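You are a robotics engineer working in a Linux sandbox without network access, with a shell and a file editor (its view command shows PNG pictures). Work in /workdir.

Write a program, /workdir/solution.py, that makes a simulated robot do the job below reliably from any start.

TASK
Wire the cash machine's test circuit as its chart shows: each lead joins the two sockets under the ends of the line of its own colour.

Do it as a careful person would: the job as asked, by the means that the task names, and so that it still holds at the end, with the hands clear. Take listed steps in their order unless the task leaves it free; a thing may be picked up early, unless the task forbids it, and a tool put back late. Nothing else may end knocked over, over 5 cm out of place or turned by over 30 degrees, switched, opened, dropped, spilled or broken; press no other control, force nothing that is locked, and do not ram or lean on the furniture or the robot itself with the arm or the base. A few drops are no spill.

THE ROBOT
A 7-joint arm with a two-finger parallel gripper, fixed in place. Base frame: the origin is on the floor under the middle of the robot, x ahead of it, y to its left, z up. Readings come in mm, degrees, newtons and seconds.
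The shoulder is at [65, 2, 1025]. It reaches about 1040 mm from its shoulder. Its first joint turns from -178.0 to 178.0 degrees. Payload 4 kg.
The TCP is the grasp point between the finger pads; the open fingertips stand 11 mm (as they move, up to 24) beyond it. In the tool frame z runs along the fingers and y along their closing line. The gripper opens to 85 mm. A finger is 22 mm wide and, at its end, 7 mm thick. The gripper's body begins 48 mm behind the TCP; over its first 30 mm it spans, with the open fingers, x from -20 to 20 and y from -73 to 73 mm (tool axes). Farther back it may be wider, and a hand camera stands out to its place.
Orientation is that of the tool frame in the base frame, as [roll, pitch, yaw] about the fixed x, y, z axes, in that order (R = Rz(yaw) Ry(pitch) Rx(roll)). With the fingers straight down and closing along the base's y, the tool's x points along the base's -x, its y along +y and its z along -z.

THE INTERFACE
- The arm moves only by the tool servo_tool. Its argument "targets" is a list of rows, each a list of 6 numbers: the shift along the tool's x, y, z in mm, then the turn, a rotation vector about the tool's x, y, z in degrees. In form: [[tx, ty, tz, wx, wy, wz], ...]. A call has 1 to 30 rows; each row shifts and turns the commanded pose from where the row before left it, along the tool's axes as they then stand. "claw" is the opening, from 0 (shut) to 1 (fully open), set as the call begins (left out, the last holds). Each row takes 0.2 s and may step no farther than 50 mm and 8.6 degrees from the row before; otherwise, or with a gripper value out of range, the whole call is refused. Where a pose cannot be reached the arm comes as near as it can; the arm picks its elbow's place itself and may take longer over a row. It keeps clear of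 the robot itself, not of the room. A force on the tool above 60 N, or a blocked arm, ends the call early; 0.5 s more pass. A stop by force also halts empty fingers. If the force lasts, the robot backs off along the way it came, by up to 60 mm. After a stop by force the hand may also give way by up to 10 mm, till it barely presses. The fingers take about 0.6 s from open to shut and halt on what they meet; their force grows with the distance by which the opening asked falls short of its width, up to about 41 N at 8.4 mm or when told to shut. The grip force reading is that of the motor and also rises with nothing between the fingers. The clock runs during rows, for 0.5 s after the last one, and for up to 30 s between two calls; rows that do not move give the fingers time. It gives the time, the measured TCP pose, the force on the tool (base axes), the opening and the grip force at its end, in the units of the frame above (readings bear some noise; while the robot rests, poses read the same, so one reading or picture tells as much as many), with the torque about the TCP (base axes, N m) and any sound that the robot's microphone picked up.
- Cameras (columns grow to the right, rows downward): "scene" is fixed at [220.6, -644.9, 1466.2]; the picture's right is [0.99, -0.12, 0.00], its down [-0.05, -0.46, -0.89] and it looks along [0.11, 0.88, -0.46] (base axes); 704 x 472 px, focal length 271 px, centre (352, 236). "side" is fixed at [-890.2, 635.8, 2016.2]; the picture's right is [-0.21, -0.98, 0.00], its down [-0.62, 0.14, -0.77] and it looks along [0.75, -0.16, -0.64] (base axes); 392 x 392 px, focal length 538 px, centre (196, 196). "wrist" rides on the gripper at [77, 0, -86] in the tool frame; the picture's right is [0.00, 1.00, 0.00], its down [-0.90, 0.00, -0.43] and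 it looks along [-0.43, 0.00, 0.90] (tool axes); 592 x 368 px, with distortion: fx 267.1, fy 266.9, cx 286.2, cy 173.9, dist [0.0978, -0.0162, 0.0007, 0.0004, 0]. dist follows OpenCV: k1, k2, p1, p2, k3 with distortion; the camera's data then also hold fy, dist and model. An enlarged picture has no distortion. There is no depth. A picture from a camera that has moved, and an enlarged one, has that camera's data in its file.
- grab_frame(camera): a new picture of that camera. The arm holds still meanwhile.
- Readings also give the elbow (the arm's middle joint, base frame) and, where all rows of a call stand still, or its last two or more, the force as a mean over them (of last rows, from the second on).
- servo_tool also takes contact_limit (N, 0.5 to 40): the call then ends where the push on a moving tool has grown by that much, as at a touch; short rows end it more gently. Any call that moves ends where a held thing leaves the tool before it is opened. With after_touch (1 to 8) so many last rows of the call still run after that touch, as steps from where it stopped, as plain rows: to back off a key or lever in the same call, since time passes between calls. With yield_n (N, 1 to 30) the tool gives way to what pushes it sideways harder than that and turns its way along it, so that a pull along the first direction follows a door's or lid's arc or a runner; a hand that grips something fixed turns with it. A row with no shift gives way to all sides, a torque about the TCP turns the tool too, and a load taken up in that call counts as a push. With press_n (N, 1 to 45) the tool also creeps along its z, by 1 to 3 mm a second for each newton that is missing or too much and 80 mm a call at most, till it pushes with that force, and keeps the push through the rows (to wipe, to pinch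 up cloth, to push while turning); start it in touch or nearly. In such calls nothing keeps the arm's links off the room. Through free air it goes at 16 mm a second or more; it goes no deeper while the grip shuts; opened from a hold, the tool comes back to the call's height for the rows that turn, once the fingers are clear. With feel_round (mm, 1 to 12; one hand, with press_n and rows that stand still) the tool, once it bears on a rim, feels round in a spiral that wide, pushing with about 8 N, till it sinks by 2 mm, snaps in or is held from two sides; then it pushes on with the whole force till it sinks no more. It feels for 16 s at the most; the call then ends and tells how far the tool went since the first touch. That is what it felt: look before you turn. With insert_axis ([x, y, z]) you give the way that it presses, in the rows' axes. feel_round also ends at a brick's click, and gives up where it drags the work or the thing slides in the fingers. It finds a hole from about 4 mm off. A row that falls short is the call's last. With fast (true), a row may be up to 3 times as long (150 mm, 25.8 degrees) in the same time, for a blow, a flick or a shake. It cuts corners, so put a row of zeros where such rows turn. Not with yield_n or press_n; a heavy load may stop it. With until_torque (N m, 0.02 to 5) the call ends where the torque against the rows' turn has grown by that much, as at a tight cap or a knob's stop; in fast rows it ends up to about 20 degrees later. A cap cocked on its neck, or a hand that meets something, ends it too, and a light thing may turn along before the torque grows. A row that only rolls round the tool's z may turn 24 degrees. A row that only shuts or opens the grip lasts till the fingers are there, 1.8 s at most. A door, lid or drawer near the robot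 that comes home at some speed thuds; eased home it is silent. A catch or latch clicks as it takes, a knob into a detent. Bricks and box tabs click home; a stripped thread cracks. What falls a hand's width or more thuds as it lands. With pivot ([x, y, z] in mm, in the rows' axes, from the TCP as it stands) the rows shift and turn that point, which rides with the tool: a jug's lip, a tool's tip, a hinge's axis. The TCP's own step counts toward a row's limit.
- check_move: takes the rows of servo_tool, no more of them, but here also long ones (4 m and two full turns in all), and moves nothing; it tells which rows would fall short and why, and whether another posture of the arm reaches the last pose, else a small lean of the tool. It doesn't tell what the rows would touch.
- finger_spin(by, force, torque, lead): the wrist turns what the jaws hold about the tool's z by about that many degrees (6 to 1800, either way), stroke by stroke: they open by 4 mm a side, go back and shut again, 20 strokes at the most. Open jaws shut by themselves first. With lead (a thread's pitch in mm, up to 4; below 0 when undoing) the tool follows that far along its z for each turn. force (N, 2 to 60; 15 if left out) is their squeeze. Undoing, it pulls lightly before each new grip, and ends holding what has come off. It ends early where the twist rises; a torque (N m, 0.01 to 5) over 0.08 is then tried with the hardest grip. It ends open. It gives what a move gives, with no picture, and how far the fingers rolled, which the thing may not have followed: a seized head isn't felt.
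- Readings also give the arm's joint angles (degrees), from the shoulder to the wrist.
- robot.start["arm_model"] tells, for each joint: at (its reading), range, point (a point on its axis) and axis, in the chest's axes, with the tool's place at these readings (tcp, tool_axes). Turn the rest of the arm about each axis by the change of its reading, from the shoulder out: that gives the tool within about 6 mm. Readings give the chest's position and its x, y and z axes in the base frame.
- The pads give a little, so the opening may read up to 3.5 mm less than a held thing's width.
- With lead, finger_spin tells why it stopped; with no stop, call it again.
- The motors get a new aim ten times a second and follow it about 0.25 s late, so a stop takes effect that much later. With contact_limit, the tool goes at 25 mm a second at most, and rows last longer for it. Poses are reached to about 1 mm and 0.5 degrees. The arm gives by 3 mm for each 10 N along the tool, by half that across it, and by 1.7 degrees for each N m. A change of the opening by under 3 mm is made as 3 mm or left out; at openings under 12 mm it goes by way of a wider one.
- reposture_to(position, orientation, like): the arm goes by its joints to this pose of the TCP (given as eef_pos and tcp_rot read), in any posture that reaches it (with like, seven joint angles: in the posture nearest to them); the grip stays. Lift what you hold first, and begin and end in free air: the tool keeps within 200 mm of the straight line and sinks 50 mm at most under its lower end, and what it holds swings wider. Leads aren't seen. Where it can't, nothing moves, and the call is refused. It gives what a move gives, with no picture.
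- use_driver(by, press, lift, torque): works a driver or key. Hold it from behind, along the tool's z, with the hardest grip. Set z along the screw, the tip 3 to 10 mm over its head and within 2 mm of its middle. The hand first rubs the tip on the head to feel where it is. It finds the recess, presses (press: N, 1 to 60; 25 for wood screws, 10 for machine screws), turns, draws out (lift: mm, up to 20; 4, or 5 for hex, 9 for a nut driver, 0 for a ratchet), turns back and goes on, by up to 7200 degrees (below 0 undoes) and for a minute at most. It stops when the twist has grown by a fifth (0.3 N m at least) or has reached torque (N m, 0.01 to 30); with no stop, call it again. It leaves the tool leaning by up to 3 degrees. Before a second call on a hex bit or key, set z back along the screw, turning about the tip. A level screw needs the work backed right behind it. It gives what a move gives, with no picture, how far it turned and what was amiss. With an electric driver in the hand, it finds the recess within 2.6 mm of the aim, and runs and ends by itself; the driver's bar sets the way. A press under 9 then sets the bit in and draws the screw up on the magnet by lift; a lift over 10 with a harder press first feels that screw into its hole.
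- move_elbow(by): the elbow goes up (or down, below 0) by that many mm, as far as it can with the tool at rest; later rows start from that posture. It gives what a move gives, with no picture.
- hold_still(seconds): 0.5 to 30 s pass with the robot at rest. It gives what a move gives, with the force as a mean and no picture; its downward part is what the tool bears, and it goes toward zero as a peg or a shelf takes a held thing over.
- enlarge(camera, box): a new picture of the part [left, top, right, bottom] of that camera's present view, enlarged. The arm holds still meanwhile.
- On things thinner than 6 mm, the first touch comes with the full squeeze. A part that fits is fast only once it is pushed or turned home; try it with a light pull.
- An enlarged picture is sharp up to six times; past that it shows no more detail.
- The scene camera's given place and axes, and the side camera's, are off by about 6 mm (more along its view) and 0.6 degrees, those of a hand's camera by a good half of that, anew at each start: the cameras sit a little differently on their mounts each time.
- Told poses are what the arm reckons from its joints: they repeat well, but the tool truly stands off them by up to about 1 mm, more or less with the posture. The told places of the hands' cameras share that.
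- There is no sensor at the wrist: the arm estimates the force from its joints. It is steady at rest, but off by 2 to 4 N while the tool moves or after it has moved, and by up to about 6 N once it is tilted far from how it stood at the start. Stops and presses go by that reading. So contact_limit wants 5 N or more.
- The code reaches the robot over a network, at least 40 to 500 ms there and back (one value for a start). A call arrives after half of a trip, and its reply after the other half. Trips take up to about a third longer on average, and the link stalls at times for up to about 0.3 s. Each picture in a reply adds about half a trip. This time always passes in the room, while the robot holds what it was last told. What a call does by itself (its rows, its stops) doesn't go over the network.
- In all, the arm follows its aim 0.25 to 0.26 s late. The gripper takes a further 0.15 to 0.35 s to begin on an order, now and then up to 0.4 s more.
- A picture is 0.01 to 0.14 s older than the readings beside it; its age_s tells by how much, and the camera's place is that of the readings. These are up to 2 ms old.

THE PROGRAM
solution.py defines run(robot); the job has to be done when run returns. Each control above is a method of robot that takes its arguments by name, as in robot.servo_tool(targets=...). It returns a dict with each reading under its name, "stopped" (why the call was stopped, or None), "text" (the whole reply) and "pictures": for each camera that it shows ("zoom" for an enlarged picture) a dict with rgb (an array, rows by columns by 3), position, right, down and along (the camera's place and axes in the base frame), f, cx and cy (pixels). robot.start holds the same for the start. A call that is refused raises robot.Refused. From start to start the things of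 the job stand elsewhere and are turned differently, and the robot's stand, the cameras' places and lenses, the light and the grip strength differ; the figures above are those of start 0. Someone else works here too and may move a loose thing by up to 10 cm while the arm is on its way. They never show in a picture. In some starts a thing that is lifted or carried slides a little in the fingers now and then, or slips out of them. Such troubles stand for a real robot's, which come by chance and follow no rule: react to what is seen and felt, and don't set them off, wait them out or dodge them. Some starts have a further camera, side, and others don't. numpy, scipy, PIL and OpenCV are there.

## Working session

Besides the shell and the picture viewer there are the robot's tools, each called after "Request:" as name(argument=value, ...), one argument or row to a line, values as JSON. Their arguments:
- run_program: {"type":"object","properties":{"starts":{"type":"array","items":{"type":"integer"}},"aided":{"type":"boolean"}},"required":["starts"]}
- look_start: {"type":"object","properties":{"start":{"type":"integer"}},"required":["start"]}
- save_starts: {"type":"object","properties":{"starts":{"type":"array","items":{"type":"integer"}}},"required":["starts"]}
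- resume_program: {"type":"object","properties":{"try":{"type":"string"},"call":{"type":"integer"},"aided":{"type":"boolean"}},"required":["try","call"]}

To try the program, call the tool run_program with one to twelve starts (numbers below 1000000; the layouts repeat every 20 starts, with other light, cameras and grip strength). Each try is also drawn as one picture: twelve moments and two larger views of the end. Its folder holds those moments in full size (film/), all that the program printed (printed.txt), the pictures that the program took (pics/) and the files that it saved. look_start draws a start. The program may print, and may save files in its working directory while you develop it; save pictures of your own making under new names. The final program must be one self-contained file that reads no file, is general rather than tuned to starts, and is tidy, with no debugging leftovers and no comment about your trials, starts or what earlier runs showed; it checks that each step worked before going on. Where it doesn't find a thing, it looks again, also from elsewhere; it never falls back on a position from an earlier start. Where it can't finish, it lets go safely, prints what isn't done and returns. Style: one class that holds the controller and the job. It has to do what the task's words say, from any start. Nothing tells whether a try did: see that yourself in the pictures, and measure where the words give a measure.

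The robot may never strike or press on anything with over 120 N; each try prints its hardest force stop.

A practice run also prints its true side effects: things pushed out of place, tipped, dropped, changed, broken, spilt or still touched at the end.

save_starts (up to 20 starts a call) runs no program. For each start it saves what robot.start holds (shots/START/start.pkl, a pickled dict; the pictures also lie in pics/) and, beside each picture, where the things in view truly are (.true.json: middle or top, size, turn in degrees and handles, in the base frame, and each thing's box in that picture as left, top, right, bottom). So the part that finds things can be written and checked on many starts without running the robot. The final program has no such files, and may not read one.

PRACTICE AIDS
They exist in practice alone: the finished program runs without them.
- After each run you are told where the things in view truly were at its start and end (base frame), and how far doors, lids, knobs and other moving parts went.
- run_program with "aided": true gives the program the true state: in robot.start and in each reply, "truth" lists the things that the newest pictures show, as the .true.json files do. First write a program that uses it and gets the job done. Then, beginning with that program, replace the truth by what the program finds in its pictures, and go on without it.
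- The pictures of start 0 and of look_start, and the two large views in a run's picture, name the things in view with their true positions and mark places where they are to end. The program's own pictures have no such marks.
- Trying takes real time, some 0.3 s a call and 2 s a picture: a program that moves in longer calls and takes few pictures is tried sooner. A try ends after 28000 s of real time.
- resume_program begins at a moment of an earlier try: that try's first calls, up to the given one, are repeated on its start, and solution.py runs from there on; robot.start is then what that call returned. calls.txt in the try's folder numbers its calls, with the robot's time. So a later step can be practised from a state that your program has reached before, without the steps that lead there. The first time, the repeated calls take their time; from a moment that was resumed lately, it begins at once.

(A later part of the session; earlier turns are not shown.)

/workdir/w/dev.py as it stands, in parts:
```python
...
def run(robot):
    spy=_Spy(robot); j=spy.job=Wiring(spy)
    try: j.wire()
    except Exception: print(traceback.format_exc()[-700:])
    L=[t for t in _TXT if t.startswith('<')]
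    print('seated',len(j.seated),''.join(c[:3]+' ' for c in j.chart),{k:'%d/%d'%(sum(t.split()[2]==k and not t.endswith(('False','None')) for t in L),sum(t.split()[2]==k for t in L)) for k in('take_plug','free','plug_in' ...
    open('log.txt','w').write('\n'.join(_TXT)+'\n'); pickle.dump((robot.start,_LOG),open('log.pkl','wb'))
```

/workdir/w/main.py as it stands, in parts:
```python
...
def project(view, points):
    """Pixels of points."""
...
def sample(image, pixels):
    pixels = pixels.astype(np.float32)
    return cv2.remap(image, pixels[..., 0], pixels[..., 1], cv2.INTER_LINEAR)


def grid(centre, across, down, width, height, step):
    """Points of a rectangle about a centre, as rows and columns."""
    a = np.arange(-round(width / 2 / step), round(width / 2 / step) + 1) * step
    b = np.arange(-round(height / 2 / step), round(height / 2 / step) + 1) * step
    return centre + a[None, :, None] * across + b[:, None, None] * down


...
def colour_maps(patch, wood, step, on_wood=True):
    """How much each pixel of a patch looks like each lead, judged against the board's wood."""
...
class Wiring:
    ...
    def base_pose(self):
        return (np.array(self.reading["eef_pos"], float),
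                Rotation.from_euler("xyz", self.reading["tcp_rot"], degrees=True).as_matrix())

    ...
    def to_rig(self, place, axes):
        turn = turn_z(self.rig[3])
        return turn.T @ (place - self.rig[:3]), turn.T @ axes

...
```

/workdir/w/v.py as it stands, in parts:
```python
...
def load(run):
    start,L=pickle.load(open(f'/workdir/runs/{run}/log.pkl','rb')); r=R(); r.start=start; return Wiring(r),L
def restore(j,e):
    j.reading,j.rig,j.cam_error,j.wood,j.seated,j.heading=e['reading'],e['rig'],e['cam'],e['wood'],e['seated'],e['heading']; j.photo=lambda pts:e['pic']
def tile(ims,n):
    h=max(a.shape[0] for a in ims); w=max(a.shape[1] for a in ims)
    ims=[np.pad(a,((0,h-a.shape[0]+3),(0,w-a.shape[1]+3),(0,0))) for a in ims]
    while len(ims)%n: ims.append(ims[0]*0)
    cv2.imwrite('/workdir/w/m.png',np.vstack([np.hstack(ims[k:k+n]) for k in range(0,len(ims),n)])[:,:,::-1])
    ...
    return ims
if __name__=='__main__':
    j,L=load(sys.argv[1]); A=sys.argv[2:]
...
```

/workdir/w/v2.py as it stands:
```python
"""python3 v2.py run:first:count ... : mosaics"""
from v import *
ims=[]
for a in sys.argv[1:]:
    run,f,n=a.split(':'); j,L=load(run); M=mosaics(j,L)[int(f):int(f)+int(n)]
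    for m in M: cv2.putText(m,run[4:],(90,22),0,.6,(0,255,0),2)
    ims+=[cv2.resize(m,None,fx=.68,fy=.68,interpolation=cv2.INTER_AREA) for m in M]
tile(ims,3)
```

Request:
run_program(
  starts=[0,2,3,4,6,8],
)

```text
start 0: the program ran to its end; ended at 584 s after 407 calls; force stops 0; side effects: none; picture: runs/016_start0/film.png
truly, at the start (base frame, mm): red lead middle [611.0, 125.0, 758.0]; red plug middle [514.0, 155.0, 762.0], turned 59.0 degrees; red plug middle [539.0, 196.0, 762.0], turned 59.0 degrees; yellow lead middle [257.0, 506.0, 762.0]; yellow plug middle [312.0, 434.0, 762.0], turned 37.0 degrees; yellow plug middle [351.0, 463.0, 762.0], turned 37.0 degrees; black lead middle [206.0, 566.0, 758.0]; black plug middle [214.0, 465.0, 762.0], turned 18.0 degrees; black plug middle [260.0, 479.0, 762.0], turned 18.0 degrees; blue lead middle [702.0, 93.0, 759.0]; blue plug middle [631.0, 164.0, 763.0], turned 31.0 degrees; blue plug middle [673.0, 193.0, 762.0], turned 26.0 degrees
truly, at the end (base frame, mm): red lead middle [289.0, 387.0, 768.0]; red plug middle [322.0, 489.0, 786.0], turned -44.0 degrees; red plug middle [390.0, 421.0, 786.0], turned 126.0 degrees; yellow lead middle [360.0, 330.0, 772.0]; yellow plug middle [458.0, 353.0, 786.0], turned 136.0 degrees; yellow plug middle [356.0, 455.0, 786.0], turned 137.0 degrees; black lead middle [408.0, 272.0, 770.0]; black plug middle [526.0, 285.0, 786.0], turned 137.0 degrees; black plug middle [424.0, 387.0, 786.0], turned 137.0 degrees; blue lead middle [456.0, 220.0, 770.0]; blue plug middle [492.0, 319.0, 786.0], turned -44.0 degrees; blue plug middle [560.0, 251.0, 786.0], turned -29.0 degrees
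seated 8 red yel red bla yel blu bla blu  {'take_plug': '8/8', 'free': '3/3', 'plug_in': '8/8', 'push_home': '8/8', 'check_socket': '16/16'} feel 1 cpu 15

start 2: the program ran to its end; ended at 744 s after 411 calls; force stops 0; side effects: none; picture: runs/016_start2/film.png
truly, at the start (base frame, mm): red lead middle [633.0, 231.0, 758.0]; red plug middle [560.0, 302.0, 762.0], turned 32.0 degrees; red plug middle [601.0, 327.0, 762.0], turned 31.0 degrees; yellow lead middle [294.0, 561.0, 759.0]; yellow plug middle [375.0, 495.0, 762.0], turned 72.0 degrees; yellow plug middle [390.0, 541.0, 762.0], turned 72.0 degrees; black lead middle [222.0, 613.0, 758.0]; black plug middle [277.0, 527.0, 762.0], turned 46.0 degrees; black plug middle [311.0, 562.0, 762.0], turned 46.0 degrees; blue lead middle [655.0, 142.0, 759.0]; blue plug middle [596.0, 226.0, 762.0], turned 22.0 degrees; blue plug middle [642.0, 243.0, 762.0], turned 19.0 degrees
truly, at the end (base frame, mm): red lead middle [361.0, 456.0, 769.0]; red plug middle [393.0, 560.0, 786.0], turned -44.0 degrees; red plug middle [461.0, 492.0, 786.0], turned -36.0 degrees; yellow lead middle [410.0, 414.0, 768.0]; yellow plug middle [528.0, 424.0, 786.0], turned 136.0 degrees; yellow plug middle [427.0, 525.0, 786.0], turned 137.0 degrees; black lead middle [479.0, 343.0, 770.0]; black plug middle [596.0, 356.0, 786.0], turned 137.0 degrees; black plug middle [495.0, 458.0, 786.0], turned 136.0 degrees; blue lead middle [532.0, 287.0, 803.0]; blue plug middle [562.0, 390.0, 786.0], turned -45.0 degrees; blue plug middle [630.0, 322.0, 786.0], turned -47.0 degrees
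seated 8 red yel red bla yel blu bla blu  {'take_plug': '9/9', 'free': '1/1', 'plug_in': '8/9', 'push_home': '8/9', 'check_socket': '16/16'} feel 3 cpu 14

start 3: the program ran to its end; ended at 657 s after 415 calls; force stops 0; side effects: none; picture: runs/016_start3/film.png
truly, at the start (base frame, mm): red lead middle [588.0, 129.0, 758.0]; red plug middle [497.0, 175.0, 762.0], turned 50.0 degrees; red plug middle [528.0, 211.0, 762.0], turned 50.0 degrees; yellow lead middle [218.0, 455.0, 758.0]; yellow plug middle [281.0, 376.0, 762.0], turned 52.0 degrees; yellow plug middle [311.0, 414.0, 762.0], turned 52.0 degrees; black lead middle [162.0, 521.0, 760.0]; black plug middle [229.0, 444.0, 762.0], turned 54.0 degrees; black plug middle [257.0, 483.0, 762.0], turned 54.0 degrees; blue lead middle [686.0, 94.0, 759.0]; blue plug middle [594.0, 138.0, 763.0], turned 47.0 degrees; blue plug middle [625.0, 175.0, 762.0], turned 50.0 degrees
truly, at the end (base frame, mm): red lead middle [252.0, 352.0, 768.0]; red plug middle [287.0, 453.0, 786.0], turned -43.0 degrees; red plug middle [355.0, 386.0, 786.0], turned -35.0 degrees; yellow lead middle [307.0, 304.0, 768.0]; yellow plug middle [422.0, 318.0, 786.0], turned 136.0 degrees; yellow plug middle [321.0, 419.0, 786.0], turned 138.0 degrees; black lead middle [374.0, 235.0, 769.0]; black plug middle [490.0, 250.0, 786.0], turned 136.0 degrees; black plug middle [387.0, 350.0, 786.0], turned 137.0 degrees; blue lead middle [420.0, 185.0, 774.0]; blue plug middle [456.0, 284.0, 786.0], turned -44.0 degrees; blue plug middle [524.0, 216.0, 786.0], turned -48.0 degrees
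seated 8 red yel red bla yel blu bla blu  {'take_plug': '8/8', 'free': '3/3', 'plug_in': '8/8', 'push_home': '8/8', 'check_socket': '16/16'} feel 2 cpu 16

start 4: the program ran to its end; ended at 1632 s after 845 calls; force stops 0; side effects: none; picture: runs/016_start4/film.png
truly, at the start (base frame, mm): red lead middle [654.0, 77.0, 759.0]; red plug middle [560.0, 116.0, 762.0], turned 54.0 degrees; red plug middle [588.0, 156.0, 762.0], turned 54.0 degrees; yellow lead middle [250.0, 507.0, 758.0]; yellow plug middle [279.0, 424.0, 762.0], turned 13.0 degrees; yellow plug middle [326.0, 435.0, 762.0], turned 13.0 degrees; black lead middle [212.0, 597.0, 758.0]; black plug middle [277.0, 519.0, 762.0], turned 53.0 degrees; black plug middle [306.0, 557.0, 762.0], turned 53.0 degrees; blue lead middle [714.0, 44.0, 759.0]; blue plug middle [664.0, 133.0, 763.0], turned 12.0 degrees; blue plug middle [710.0, 146.0, 762.0], turned 16.0 degrees
truly, at the end (base frame, mm): red lead middle [329.0, 348.0, 768.0]; red plug middle [358.0, 453.0, 786.0], turned -45.0 degrees; red plug middle [425.0, 385.0, 786.0], turned -43.0 degrees; yellow lead middle [403.0, 325.0, 783.0]; yellow plug middle [493.0, 318.0, 786.0], turned 135.0 degrees; yellow plug middle [391.0, 419.0, 786.0], turned 136.0 degrees; black lead middle [443.0, 239.0, 769.0]; black plug middle [560.0, 249.0, 786.0], turned 136.0 degrees; black plug middle [459.0, 352.0, 786.0], turned 136.0 degrees; blue lead middle [475.0, 192.0, 778.0]; blue plug middle [476.0, 253.0, 766.0], turned -76.0 degrees; blue plug middle [595.0, 216.0, 786.0], turned 135.0 degrees
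seated 7 red yel red bla yel blu bla blu  {'take_plug': '18/20', 'free': '3/3', 'plug_in': '7/18', 'push_home': '8/19', 'check_socket': '7/7'} feel 11 cpu 26

start 6: the program ran to its end; ended at 571 s after 390 calls; force stops 0; side effects: none; picture: runs/016_start6/film.png
truly, at the start (base frame, mm): red lead middle [712.0, 39.0, 758.0]; red plug middle [621.0, 85.0, 762.0], turned 51.0 degrees; red plug middle [651.0, 122.0, 762.0], turned 51.0 degrees; yellow lead middle [343.0, 414.0, 758.0]; yellow plug middle [363.0, 314.0, 762.0], turned 26.0 degrees; yellow plug middle [407.0, 335.0, 762.0], turned 26.0 degrees; black lead middle [251.0, 443.0, 759.0]; black plug middle [321.0, 369.0, 762.0], turned 57.0 degrees; black plug middle [347.0, 409.0, 763.0], turned 54.0 degrees; blue lead middle [852.0, 21.0, 758.0]; blue plug middle [754.0, 48.0, 762.0], turned 61.0 degrees; blue plug middle [778.0, 90.0, 762.0], turned 61.0 degrees
truly, at the end (base frame, mm): red lead middle [395.0, 281.0, 769.0]; red plug middle [428.0, 383.0, 786.0], turned -43.0 degrees; red plug middle [496.0, 315.0, 786.0], turned -42.0 degrees; yellow lead middle [448.0, 232.0, 770.0]; yellow plug middle [564.0, 247.0, 786.0], turned 137.0 degrees; yellow plug middle [462.0, 349.0, 786.0], turned 138.0 degrees; black lead middle [515.0, 166.0, 768.0]; black plug middle [631.0, 179.0, 786.0], turned 136.0 degrees; black plug middle [530.0, 281.0, 786.0], turned 136.0 degrees; blue lead middle [564.0, 112.0, 768.0]; blue plug middle [598.0, 213.0, 786.0], turned -43.0 degrees; blue plug middle [666.0, 145.0, 786.0], turned -40.0 degrees
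seated 8 red yel red bla yel blu bla blu  {'take_plug': '9/9', 'free': '1/1', 'plug_in': '8/9', 'push_home': '8/8', 'check_socket': '16/16'} feel 1 cpu 14

start 8: the program ran to its end; ended at 517 s after 371 calls; force stops 0; side effects: none; picture: runs/016_start8/film.png
truly, at the start (base frame, mm): red lead middle [608.0, 135.0, 758.0]; red plug middle [525.0, 177.0, 762.0], turned 63.0 degrees; red plug middle [546.0, 220.0, 762.0], turned 63.0 degrees; yellow lead middle [194.0, 555.0, 758.0]; yellow plug middle [217.0, 456.0, 762.0], turned 27.0 degrees; yellow plug middle [260.0, 478.0, 762.0], turned 27.0 degrees; black lead middle [267.0, 519.0, 760.0]; black plug middle [310.0, 424.0, 762.0], turned 45.0 degrees; black plug middle [344.0, 458.0, 762.0], turned 45.0 degrees; blue lead middle [756.0, 77.0, 758.0]; blue plug middle [663.0, 119.0, 762.0], turned 52.0 degrees; blue plug middle [693.0, 156.0, 762.0], turned 52.0 degrees
truly, at the end (base frame, mm): red lead middle [316.0, 362.0, 768.0]; red plug middle [357.0, 453.0, 786.0], turned -43.0 degrees; red plug middle [425.0, 385.0, 786.0], turned -35.0 degrees; yellow lead middle [380.0, 302.0, 769.0]; yellow plug middle [493.0, 318.0, 786.0], turned 136.0 degrees; yellow plug middle [391.0, 419.0, 786.0], turned 137.0 degrees; black lead middle [441.0, 241.0, 769.0]; black plug middle [561.0, 250.0, 786.0], turned 137.0 degrees; black plug middle [459.0, 352.0, 786.0], turned 137.0 degrees; blue lead middle [493.0, 182.0, 769.0]; blue plug middle [527.0, 284.0, 786.0], turned -43.0 degrees; blue plug middle [595.0, 216.0, 786.0], turned -36.0 degrees
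seated 8 red yel red bla yel blu bla blu  {'take_plug': '8/8', 'free': '1/1', 'plug_in': '8/8', 'push_home': '9/9', 'check_socket': '16/16'} feel 1 cpu 12
```

```bash
cd /workdir/w; grep -n -A22 "> plug_in \[black 3" ../runs/016_start3/log.txt | cut -c1-175 | sed 's/joints allow.*//' | head -34; grep -B1 "check_socket \[3\] =" ../runs/016_start3/log.txt; echo; grep -v '^    #' ../runs/016_start4/log.txt | grep -E "in_hand|push_home.*=|take_plug|free.*=" | sed -n '26,50p' | cut -c1-120; python3 v2.py 016_start4:1:15 016_start0:3:9
```

```text
227:> plug_in [black 3 20.0]
228-    #203 servo_  t339 p[-113.4, -95.1, 74.1] aim[-113.9, -94.4, 75.0] h72 F[-0.3, -0.4, -0.5] w12.3 j[26, 78] 
229-    #204 servo_  t340 p[-113.4, -95.2, 73.9] aim[-113.9, -94.4, 75.0] h72 F[-0.2, -0.4, -0.5] w12.3 j[26, 78] mean force: [-0.44, -0.13, -0.48] | 
230-    #205 servo_  t342 p[-23.1, -70.8, 74.0] aim[-24.0, -70.0, 75.0] h72 F[-0.6, 0.1, -0.3] w12.3 j[44, 32] 
231-    #206 servo_  t344 p[-23.2, -45.4, 74.0] aim[-24.0, -44.5, 75.0] h0 F[0.4, -0.7, -1.9] w12.3 j[44, 31] 
232-< #207 in_hand [black 20.0] = 0.1
233-    #208 servo_  t345 p[-23.6, -45.4, 48.1] aim[-24.0, -44.5, 50.0] h0 F[-0.6, -0.1, -0.5] w12.0 j[43, 34] 
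234-< #209 in_hand [black 20.0] = 0.1
235-    #210 servo_  t346 p[-24.2, -44.5, 50.9] aim[-24.0, -44.5, 50.0] h0 F[-0.8, 0.2, -0.5] w12.0 j[44, 33] 
236-> push_home [3 0.1 20.0]
237-    #211 servo_  t348 p[-23.6, -30.7, 50.5] aim[-24.0, -31.1, 50.0] h0 F[-0.1, 0.3, -1.0] w12.0 j[43, 32] 
238-    #212 servo_ {'contact_limit': 22} t351 p[-24.6, -17.7, 49.8] aim[-24.0, -0.9, 50.0] h0 F[0.2, 0.2, -0.9] w12.0 j[43, 30] 
239-    #213 servo_  t352 p[-25.0, -18.7, 49.5] aim[-24.6, -17.7, 49.8] h-0 F[0.6, -0.4, -1.2] w12.0 j[43, 32] 
240-    #214 servo_ {'contact_limit': 26} t354 p[-24.9, -15.8, 49.2] aim[-24.6, 1.5, 49.8] h0 F[-0.4, 1.6, -2.4] w12.0 j[43, 31] 
241-    #215 servo_  t355 p[-24.7, -16.7, 49.0] aim[-24.9, -15.8, 49.2] h-0 F[-0.2, 0.6, 0.5] w12.0 j[43, 32] 
242-    #216 servo_ {'contact_limit': 32} t357 p[-24.7, -9.8, 47.9] aim[-24.9, 5.1, 49.2] h0 F[0.6, -25.1, 5.7] w12.0 j[43, 30] 
243-    #217 servo_  t358 p[-24.7, -10.1, 47.7] aim[-24.7, -9.8, 47.9] h0 F[-1.1, 2.1, -2.4] w12.0 j[42, 31] 
244-< #217 push_home [3 0.1 20.0] = True
245-    #218 servo_ {'claw': 0.24705882352941178} t359 p[-24.3, -11.0, 47.6] aim[-24.7, -9.8, 47.9] h0 F[-0.4, -0.1, -1.5] w21.3 j[42, 31] mean force: [0.11, 1.06, -1.83] | jo
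246-    #219 servo_  t361 p[-24.3, -10.9, 47.6] aim[-24.7, -9.8, 47.9] h0 F[-0.4, 0.0, -1.5] w21.3 j[42, 31] mean force: [-0.32, 0.2, -1.51] | 
247-    #220 servo_  t362 p[-24.3, -12.3, 67.9] aim[-24.3, -10.9, 67.6] h0 F[0.4, 0.5, -0.9] w21.3 j[44, 30] 
248-    #221 servo_  t363 p[-24.3, -13.8, 110.2] aim[-24.3, -12.3, 110.0] h0 F[0.6, 0.4, -0.8] w21.3 j[46, 27] 
249-< #221 plug_in [black 3 20.0] = True
  match black1.26(-23.7,-13.9,30)h0 clutter 0.00
< #224 check_socket [3] = True
--
  match black1.24(-23.8,-13.9,30)h0 clutter 0.00
< #405 check_socket [3] = True

< #333 take_plug [red1.33(-105.7,-90.1,6)h-18] = 18.3
< #338 in_hand [red 18.3] = 1.1
< #340 in_hand [red 18.3] = 1.6
< #347 push_home [2 1.6 18.3] = True
< #370 push_home [2 3.5 18.6] = True
< #393 take_plug [blue1.28(92.3,-63.4,6)h-44] = 20.9
< #398 in_hand [blue 20.9] = -1.6
< #400 in_hand [blue 20.9] = -1.4
< #409 push_home [5 -1.4 20.9] = False
< #431 take_plug [blue1.29(229.8,-73.9,6)h-68] = 18.3
< #436 in_hand [blue 18.3] = 1.6
< #438 in_hand [blue 18.3] = 1.9
< #442 push_home [7 1.9 18.3] = True
< #464 take_plug [blue1.19(86.4,-39.2,6)h14] = 18.2
< #469 in_hand [blue 18.2] = 0.1
< #471 in_hand [blue 18.2] = 1.4
< #481 push_home [5 1.4 18.2] = False
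< #504 take_plug [blue1.21(44.6,-82.9,6)h-2] = 18.5
< #509 in_hand [blue 18.5] = 0.1
< #511 in_hand [blue 18.5] = 1.4
< #521 push_home [5 1.4 18.5] = False
< #543 take_plug [blue1.20(55.9,-69.7,6)h-10] = 18.3
< #548 in_hand [blue 18.3] = 0.6
< #550 in_hand [blue 18.3] = -0.1
< #562 push_home [5 -0.1 18.3] = False
```

View /workdir/w/m.png

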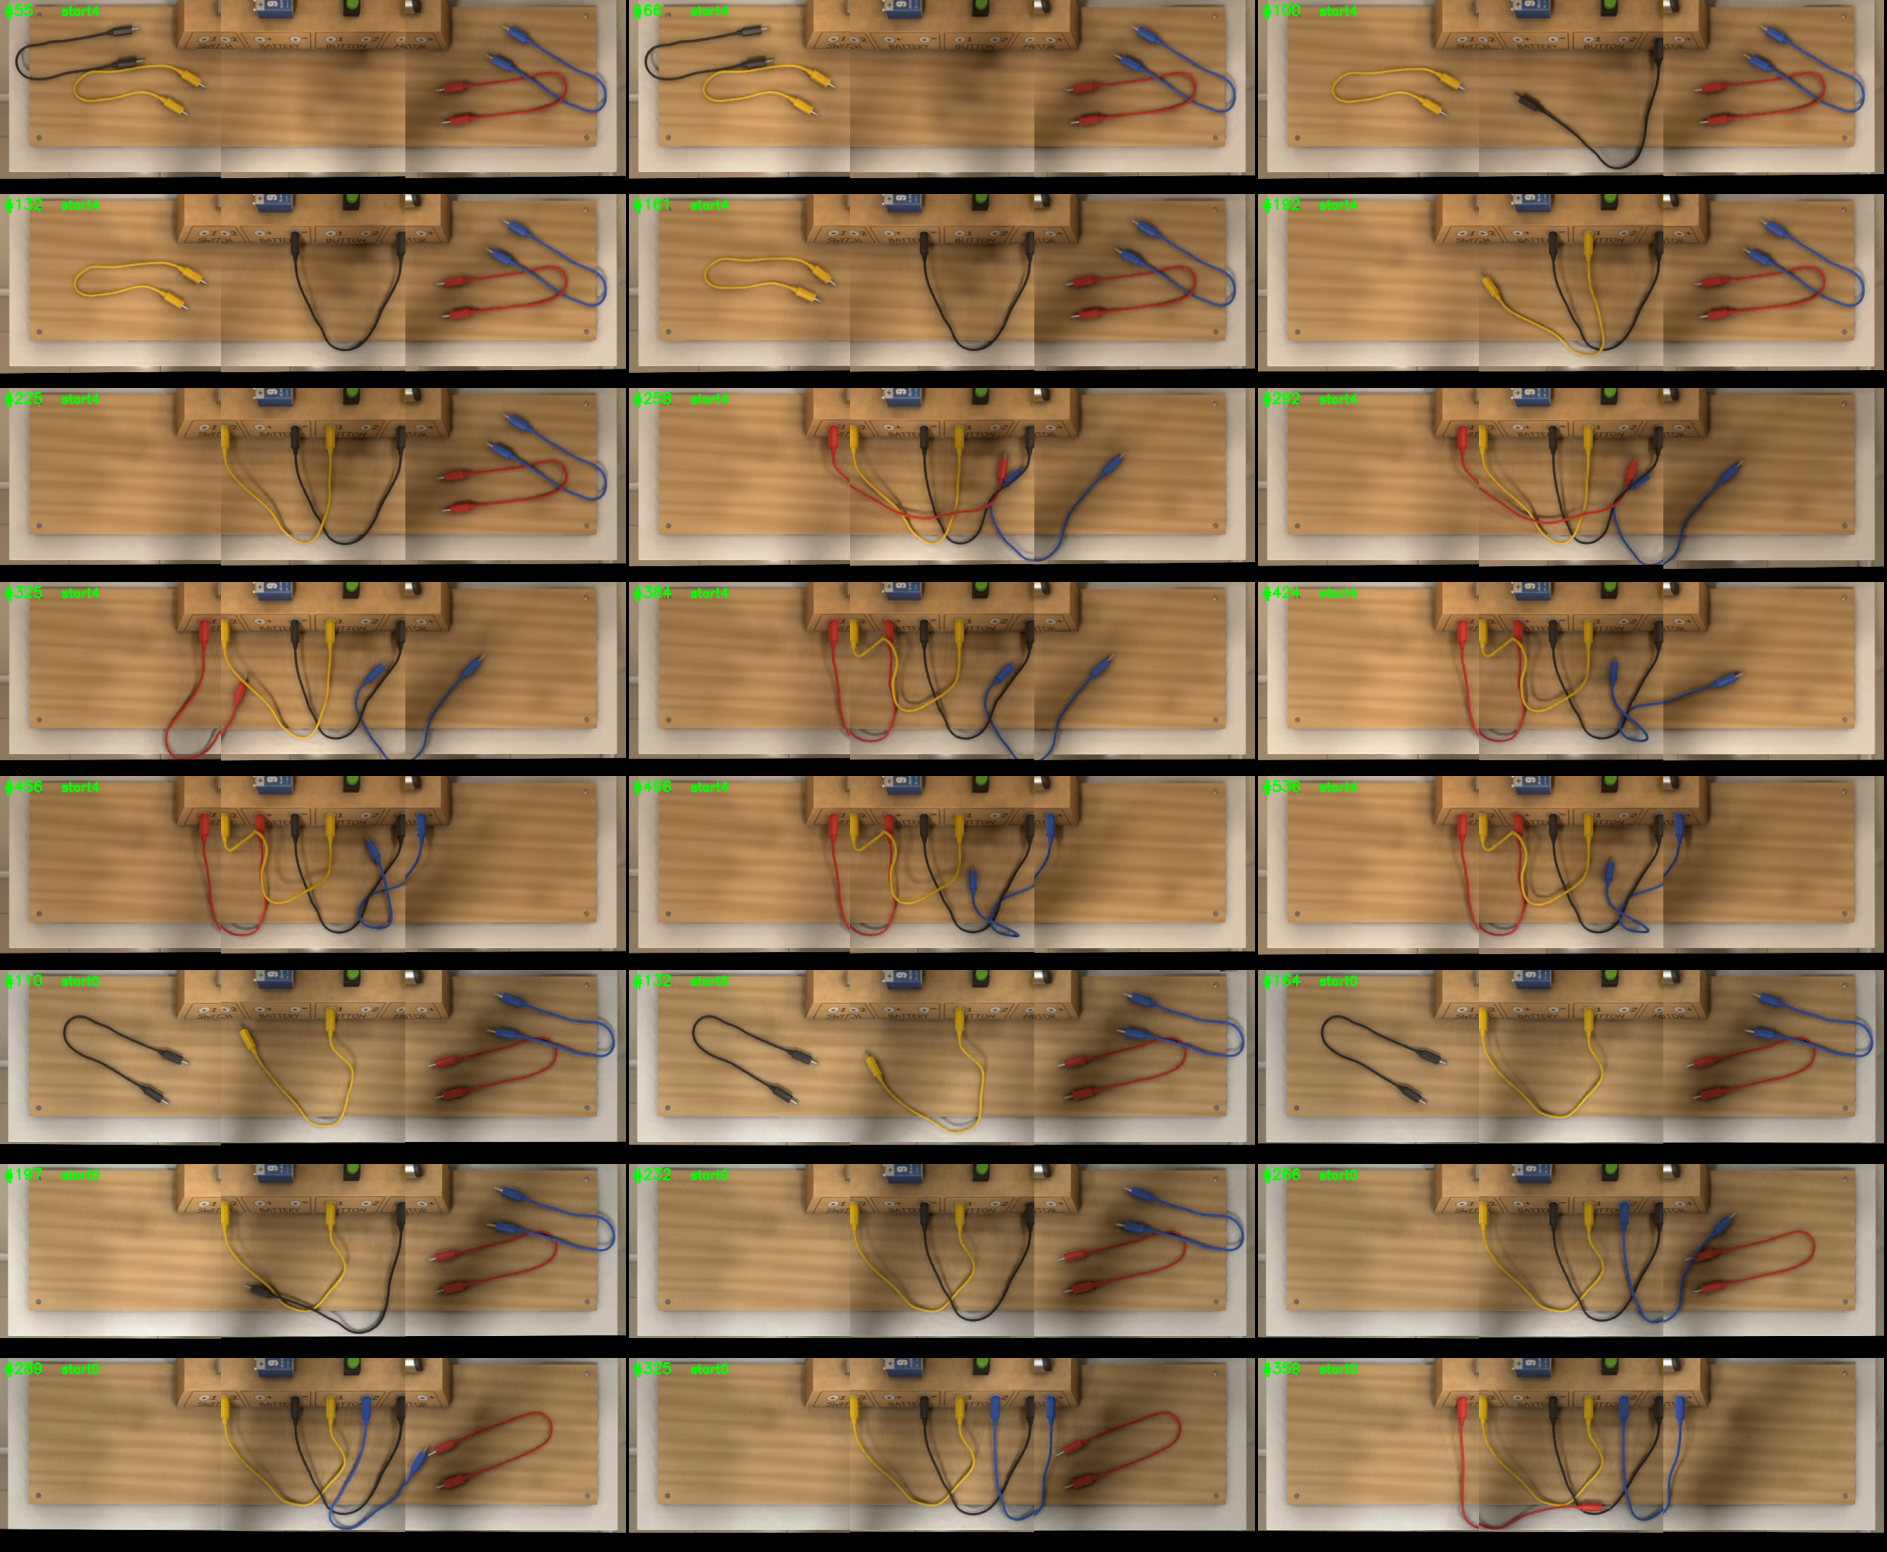

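```bash
cd /workdir/w; sed -i "s/extra=\[l for l in o\['text'\].split('\\\\n') if /extra=[l for l in o['text'].split('\\\\n') if not l.startswith('joints allow') and /" dev.py; sed -n '238,243p' ../runs/016_start3/log.txt | sed 's/joints allow[^|]*//' | cut -c1-260; echo; grep -A12 "> push_home \[5 1.4 18.5" ../runs/016_start4/log.txt | sed 's/joints allow[^|]*//' | cut -c1-330; cat > b7.py <<'E'
from v import *
ims=[]
for a in sys.argv[1:]:
    run,*ns=a.split(':'); j,L=load(run)
    for e in L:
        if str(e['n']) in ns:
            im=cv2.resize(e['pic']['rgb'][::-1,::-1],(474,294),interpolation=cv2.INTER_AREA); cv2.putText(im,'%s #%d %s'%(run[4:],e['n'],e.get('out') and round(e['out'],1)),(5,18),0,.55,(0,255,0),2); ims.append(im)
tile(ims,4)
E
python3 b7.py 016_start4:436:438:398:400:469:471:509:511 016_start3:207:209:224:405
```

```text
    #212 servo_ {'contact_limit': 22} t351 p[-24.6, -17.7, 49.8] aim[-24.0, -0.9, 50.0] h0 F[0.2, 0.2, -0.9] w12.0 j[43, 30] | stopped in row 11: the force on the tool changed by as much as was asked; the commanded pose now lies on the row's line, as far along
    #213 servo_  t352 p[-25.0, -18.7, 49.5] aim[-24.6, -17.7, 49.8] h-0 F[0.6, -0.4, -1.2] w12.0 j[43, 32] 
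    #214 servo_ {'contact_limit': 26} t354 p[-24.9, -15.8, 49.2] aim[-24.6, 1.5, 49.8] h0 F[-0.4, 1.6, -2.4] w12.0 j[43, 31] | stopped in row 7: the force on the tool changed by as much as was asked; the commanded pose now lies on the row's line, as far along 
    #215 servo_  t355 p[-24.7, -16.7, 49.0] aim[-24.9, -15.8, 49.2] h-0 F[-0.2, 0.6, 0.5] w12.0 j[43, 32] 
    #216 servo_ {'contact_limit': 32} t357 p[-24.7, -9.8, 47.9] aim[-24.9, 5.1, 49.2] h0 F[0.6, -25.1, 5.7] w12.0 j[43, 30] 
    #217 servo_  t358 p[-24.7, -10.1, 47.7] aim[-24.7, -9.8, 47.9] h0 F[-1.1, 2.1, -2.4] w12.0 j[42, 31] 

> push_home [5 1.4 18.5]
    #513 servo_  t948 p[72.0, -32.2, 48.6] aim[72.0, -32.4, 48.5] h0 F[0.4, -0.5, -0.4] w12.0 j[32, 38] 
    #514 servo_ {'contact_limit': 22} t950 p[71.9, -27.0, 47.4] aim[72.0, -2.2, 48.5] h0 F[0.4, -2.2, -1.4] w12.0 j[32, 37] | stopped in row 8: the force on the tool changed by as much as was asked; the commanded pose now lies on the row's line, as far along as the tool got
    #515 servo_  t952 p[71.5, -30.9, 49.9] aim[72.0, -32.4, 48.5] h-0 F[1.0, 0.1, 1.3] w12.0 j[32, 38] 
    #516 servo_  t953 p[72.1, -32.2, 48.3] aim[72.0, -32.4, 48.5] h0 F[2.3, 1.4, -0.6] w12.0 j[32, 38] 
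    #517 servo_ {'feel_round': 5} t967 p[73.0, -21.8, 56.3] aim[72.0, -32.4, 48.5] h0 F[0.9, -1.8, -0.4] w12.0 j[33, 34] mean force: [-7.44, -6.68, 0.6] | | the tool went since the first touch: [4.0, 3.6, 8.1] | stopped in row 5: it sank and bears again, or is held from two sides; the commanded pose is now the measured o
    #518 servo_  t968 p[72.0, -24.4, 53.6] aim[73.0, -21.8, 56.3] h0 F[-1.1, -4.9, -0.8] w12.0 j[33, 36] 
    #519 servo_ {'contact_limit': 26} t971 p[72.0, -23.6, 54.1] aim[73.0, 0.2, 56.3] h0 F[1.0, -5.0, 3.0] w12.0 j[33, 36] | stopped in row 7: the force on the tool changed by as much as was asked; the commanded pose now lies on the row's line, as far along as the tool got
    #520 servo_  t972 p[71.8, -24.7, 53.2] aim[72.0, -23.6, 54.1] h-0 F[0.1, -4.7, 3.1] w12.0 j[32, 37] 
    #521 servo_ {'contact_limit': 32} t975 p[71.8, -22.6, 54.1] aim[72.0, 3.8, 54.1] h0 F[1.6, -5.0, 1.6] w12.0 j[33, 35] | stopped in row 10: the force on the tool changed by as much as was asked; the commanded pose now lies on the row's line, as far along as the tool got
< #521 push_home [5 1.4 18.5] = False
    #522 servo_  t977 p[72.1, -44.5, 47.8] aim[72.0, -44.5, 48.5] h-1 F[0.7, 0.7, -0.4] w12.0 j[32, 39] 
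    #523 servo_  t978 p[72.1, -43.5, 74.4] aim[72.1, -44.5, 75.0] h0 F[0.4, -0.4, -2.9] w12.0 j[33, 38] 
```

View /workdir/w/m.png

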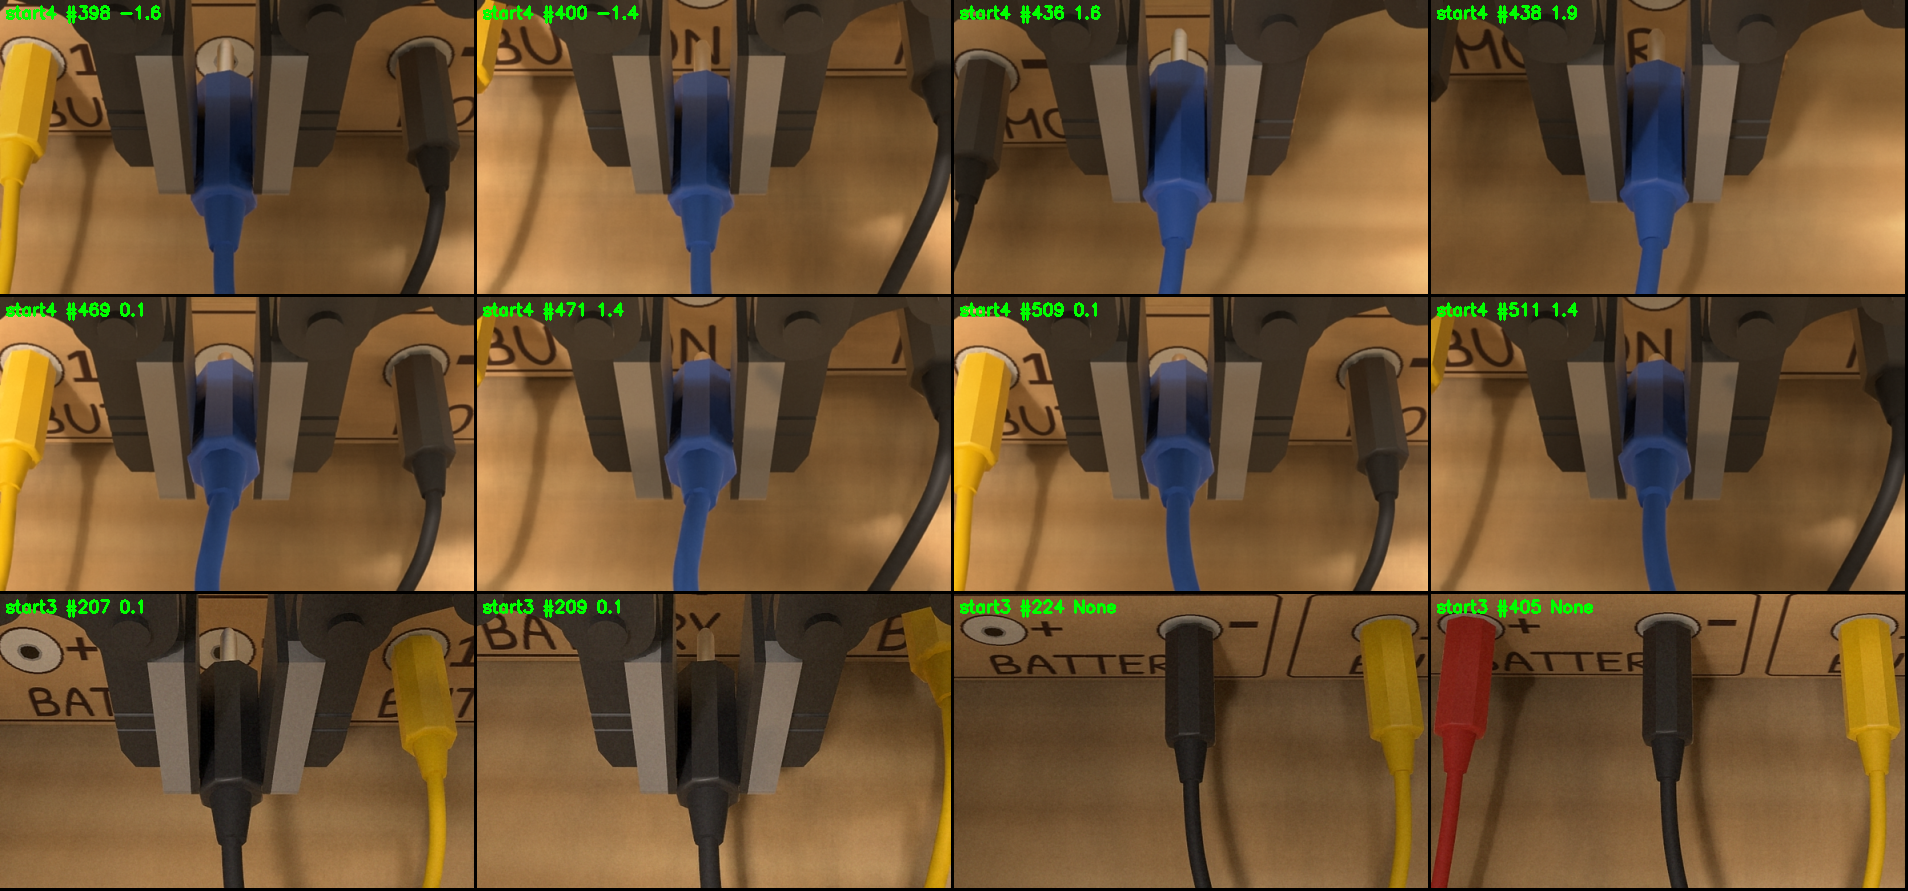

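```bash
cd /workdir/w; cat > b8.py <<'E'
from v import *
import glob,os
def rect(j,e):
    place,axes=j.to_rig(*j.base_pose()); step=.2
    pts=grid(place+18.3*axes[:,2],axes[:,1],axes[:,0],20,80,step)
    view=j.view(e['pic']); return sample(view['rgb'],project(view,pts))
if __name__=='__main__':
  ims=[]
  for run in [os.path.basename(p) for p in sorted(glob.glob('../runs/016*'))]:
    j,L=load(run); E=[e for e in L if e['who'][0]=='in_hand'][::2]
    for e in E[:12] if run[-1]=='4' else E[:8:2]:
        restore(j,e); im=rect(j,e); m=colour_maps(im,j.wood,.2)[e['args'][0]]
        im=np.hstack([im,np.repeat((m*255).astype(np.uint8)[...,None],3,2)]); cv2.putText(im,'%s #%d'%(run[-1],e['n']),(2,12),0,.45,(0,255,0),1); ims.append(cv2.resize(im,None,fx=.8,fy=.8,interpolation=cv2.INTER_AREA))
  tile(ims,11)
E
python3 b8.py
```

```text
(no output)
```

View /workdir/w/m.png

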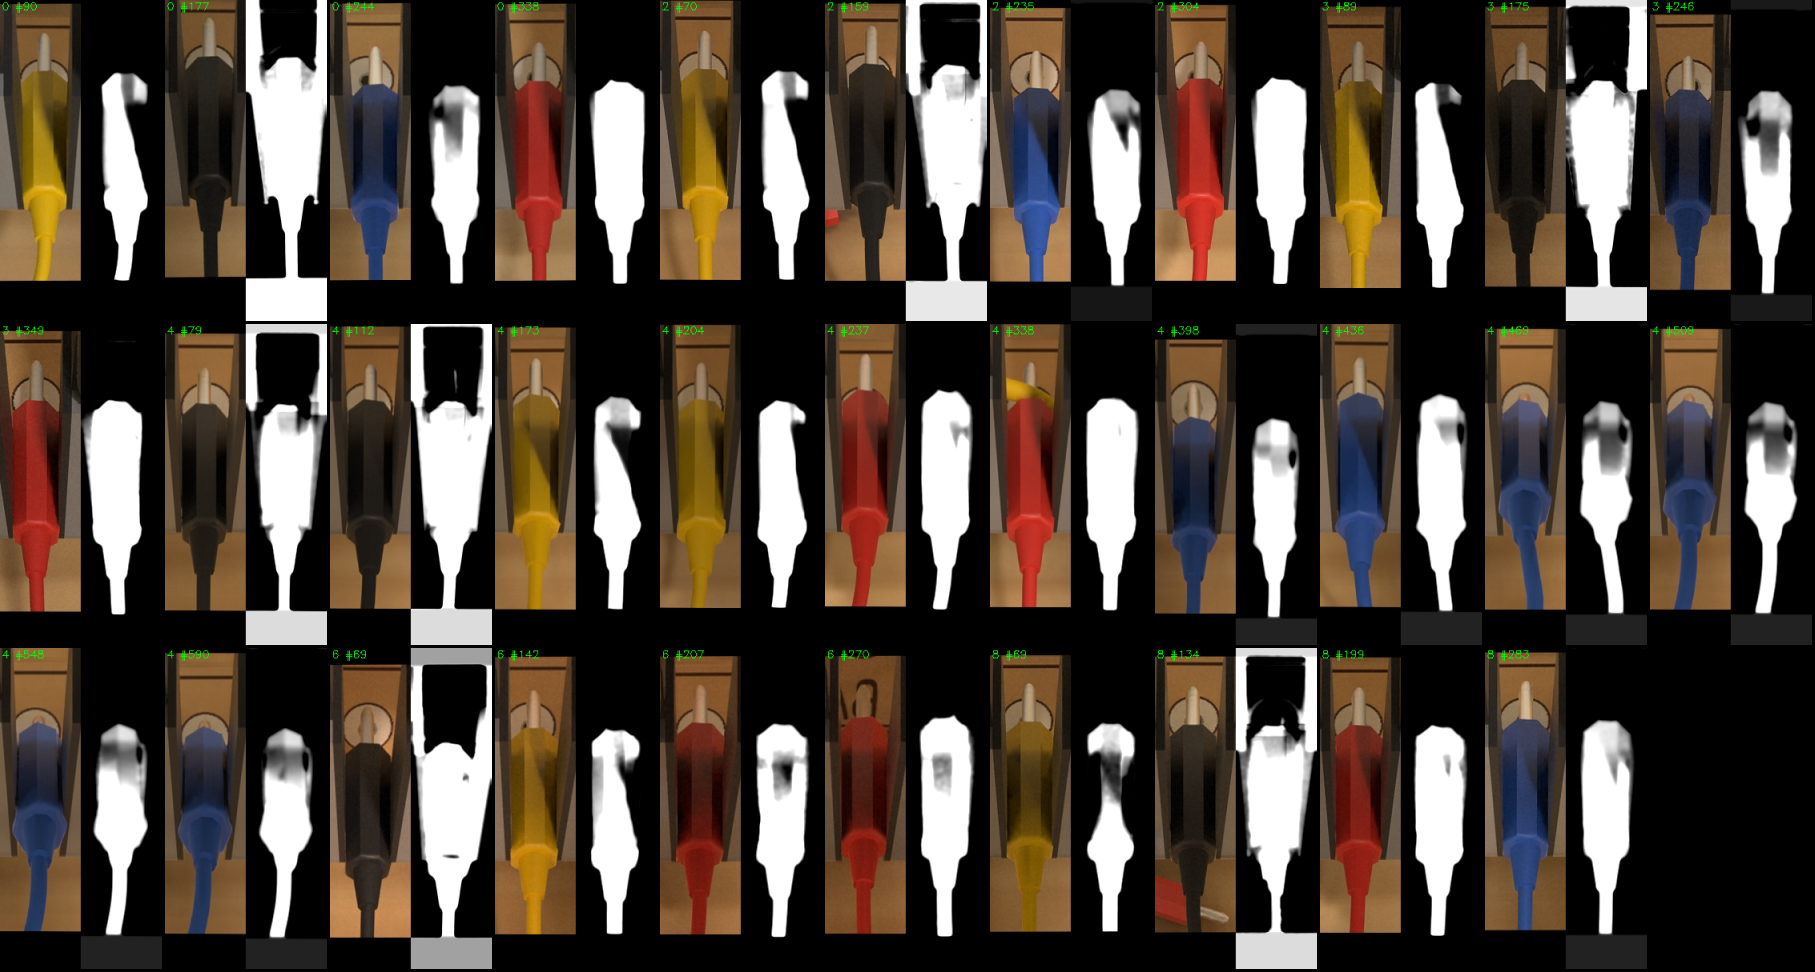

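```bash
cd /workdir/w; cat > b9.py <<'E'
from v import *
import glob,os
acc={}
for run in [os.path.basename(p) for p in sorted(glob.glob('../runs/016*'))]:
    j,L=load(run)
    for e in L:
        if e['who'][0]=='in_hand' and e['out'] is not None and abs(e['args'][1]-18.3)<.25 and not(run[-1]=='4' and e['n']>440):
            restore(j,e); place,axes=j.to_rig(*j.base_pose())
            pts=grid(place+18.3*axes[:,2]-e['out']*axes[:,0],axes[:,1],axes[:,0],24,70,.08)
            view=j.view(e['pic']); acc.setdefault(e['args'][0],[]).append(sample(view['rgb'],project(view,pts)).astype(np.float32))
ims=[]
for c,A in acc.items():
    for im in (np.mean(A,0),A[0]):
        im=np.clip(im*1.4,0,255).astype(np.uint8).copy()
        for s in range(-30,31,2): y=int(round(437.5-s/.08)); cv2.line(im,(0,y),(20 if s%10==0 else 8,y),(0,255,0)); 
        for s in range(-30,31,10): cv2.putText(im,str(s),(22,int(441-s/.08)),0,.45,(0,255,0))
        for u in range(-10,11): x=int(round(150+u/.08)); cv2.line(im,(x,875),(x,860 if u%5 else 845),(0,255,0))
        ims.append(im)
tile(ims[:6],6)
E
python3 b9.py
```

```text
(no output)
```

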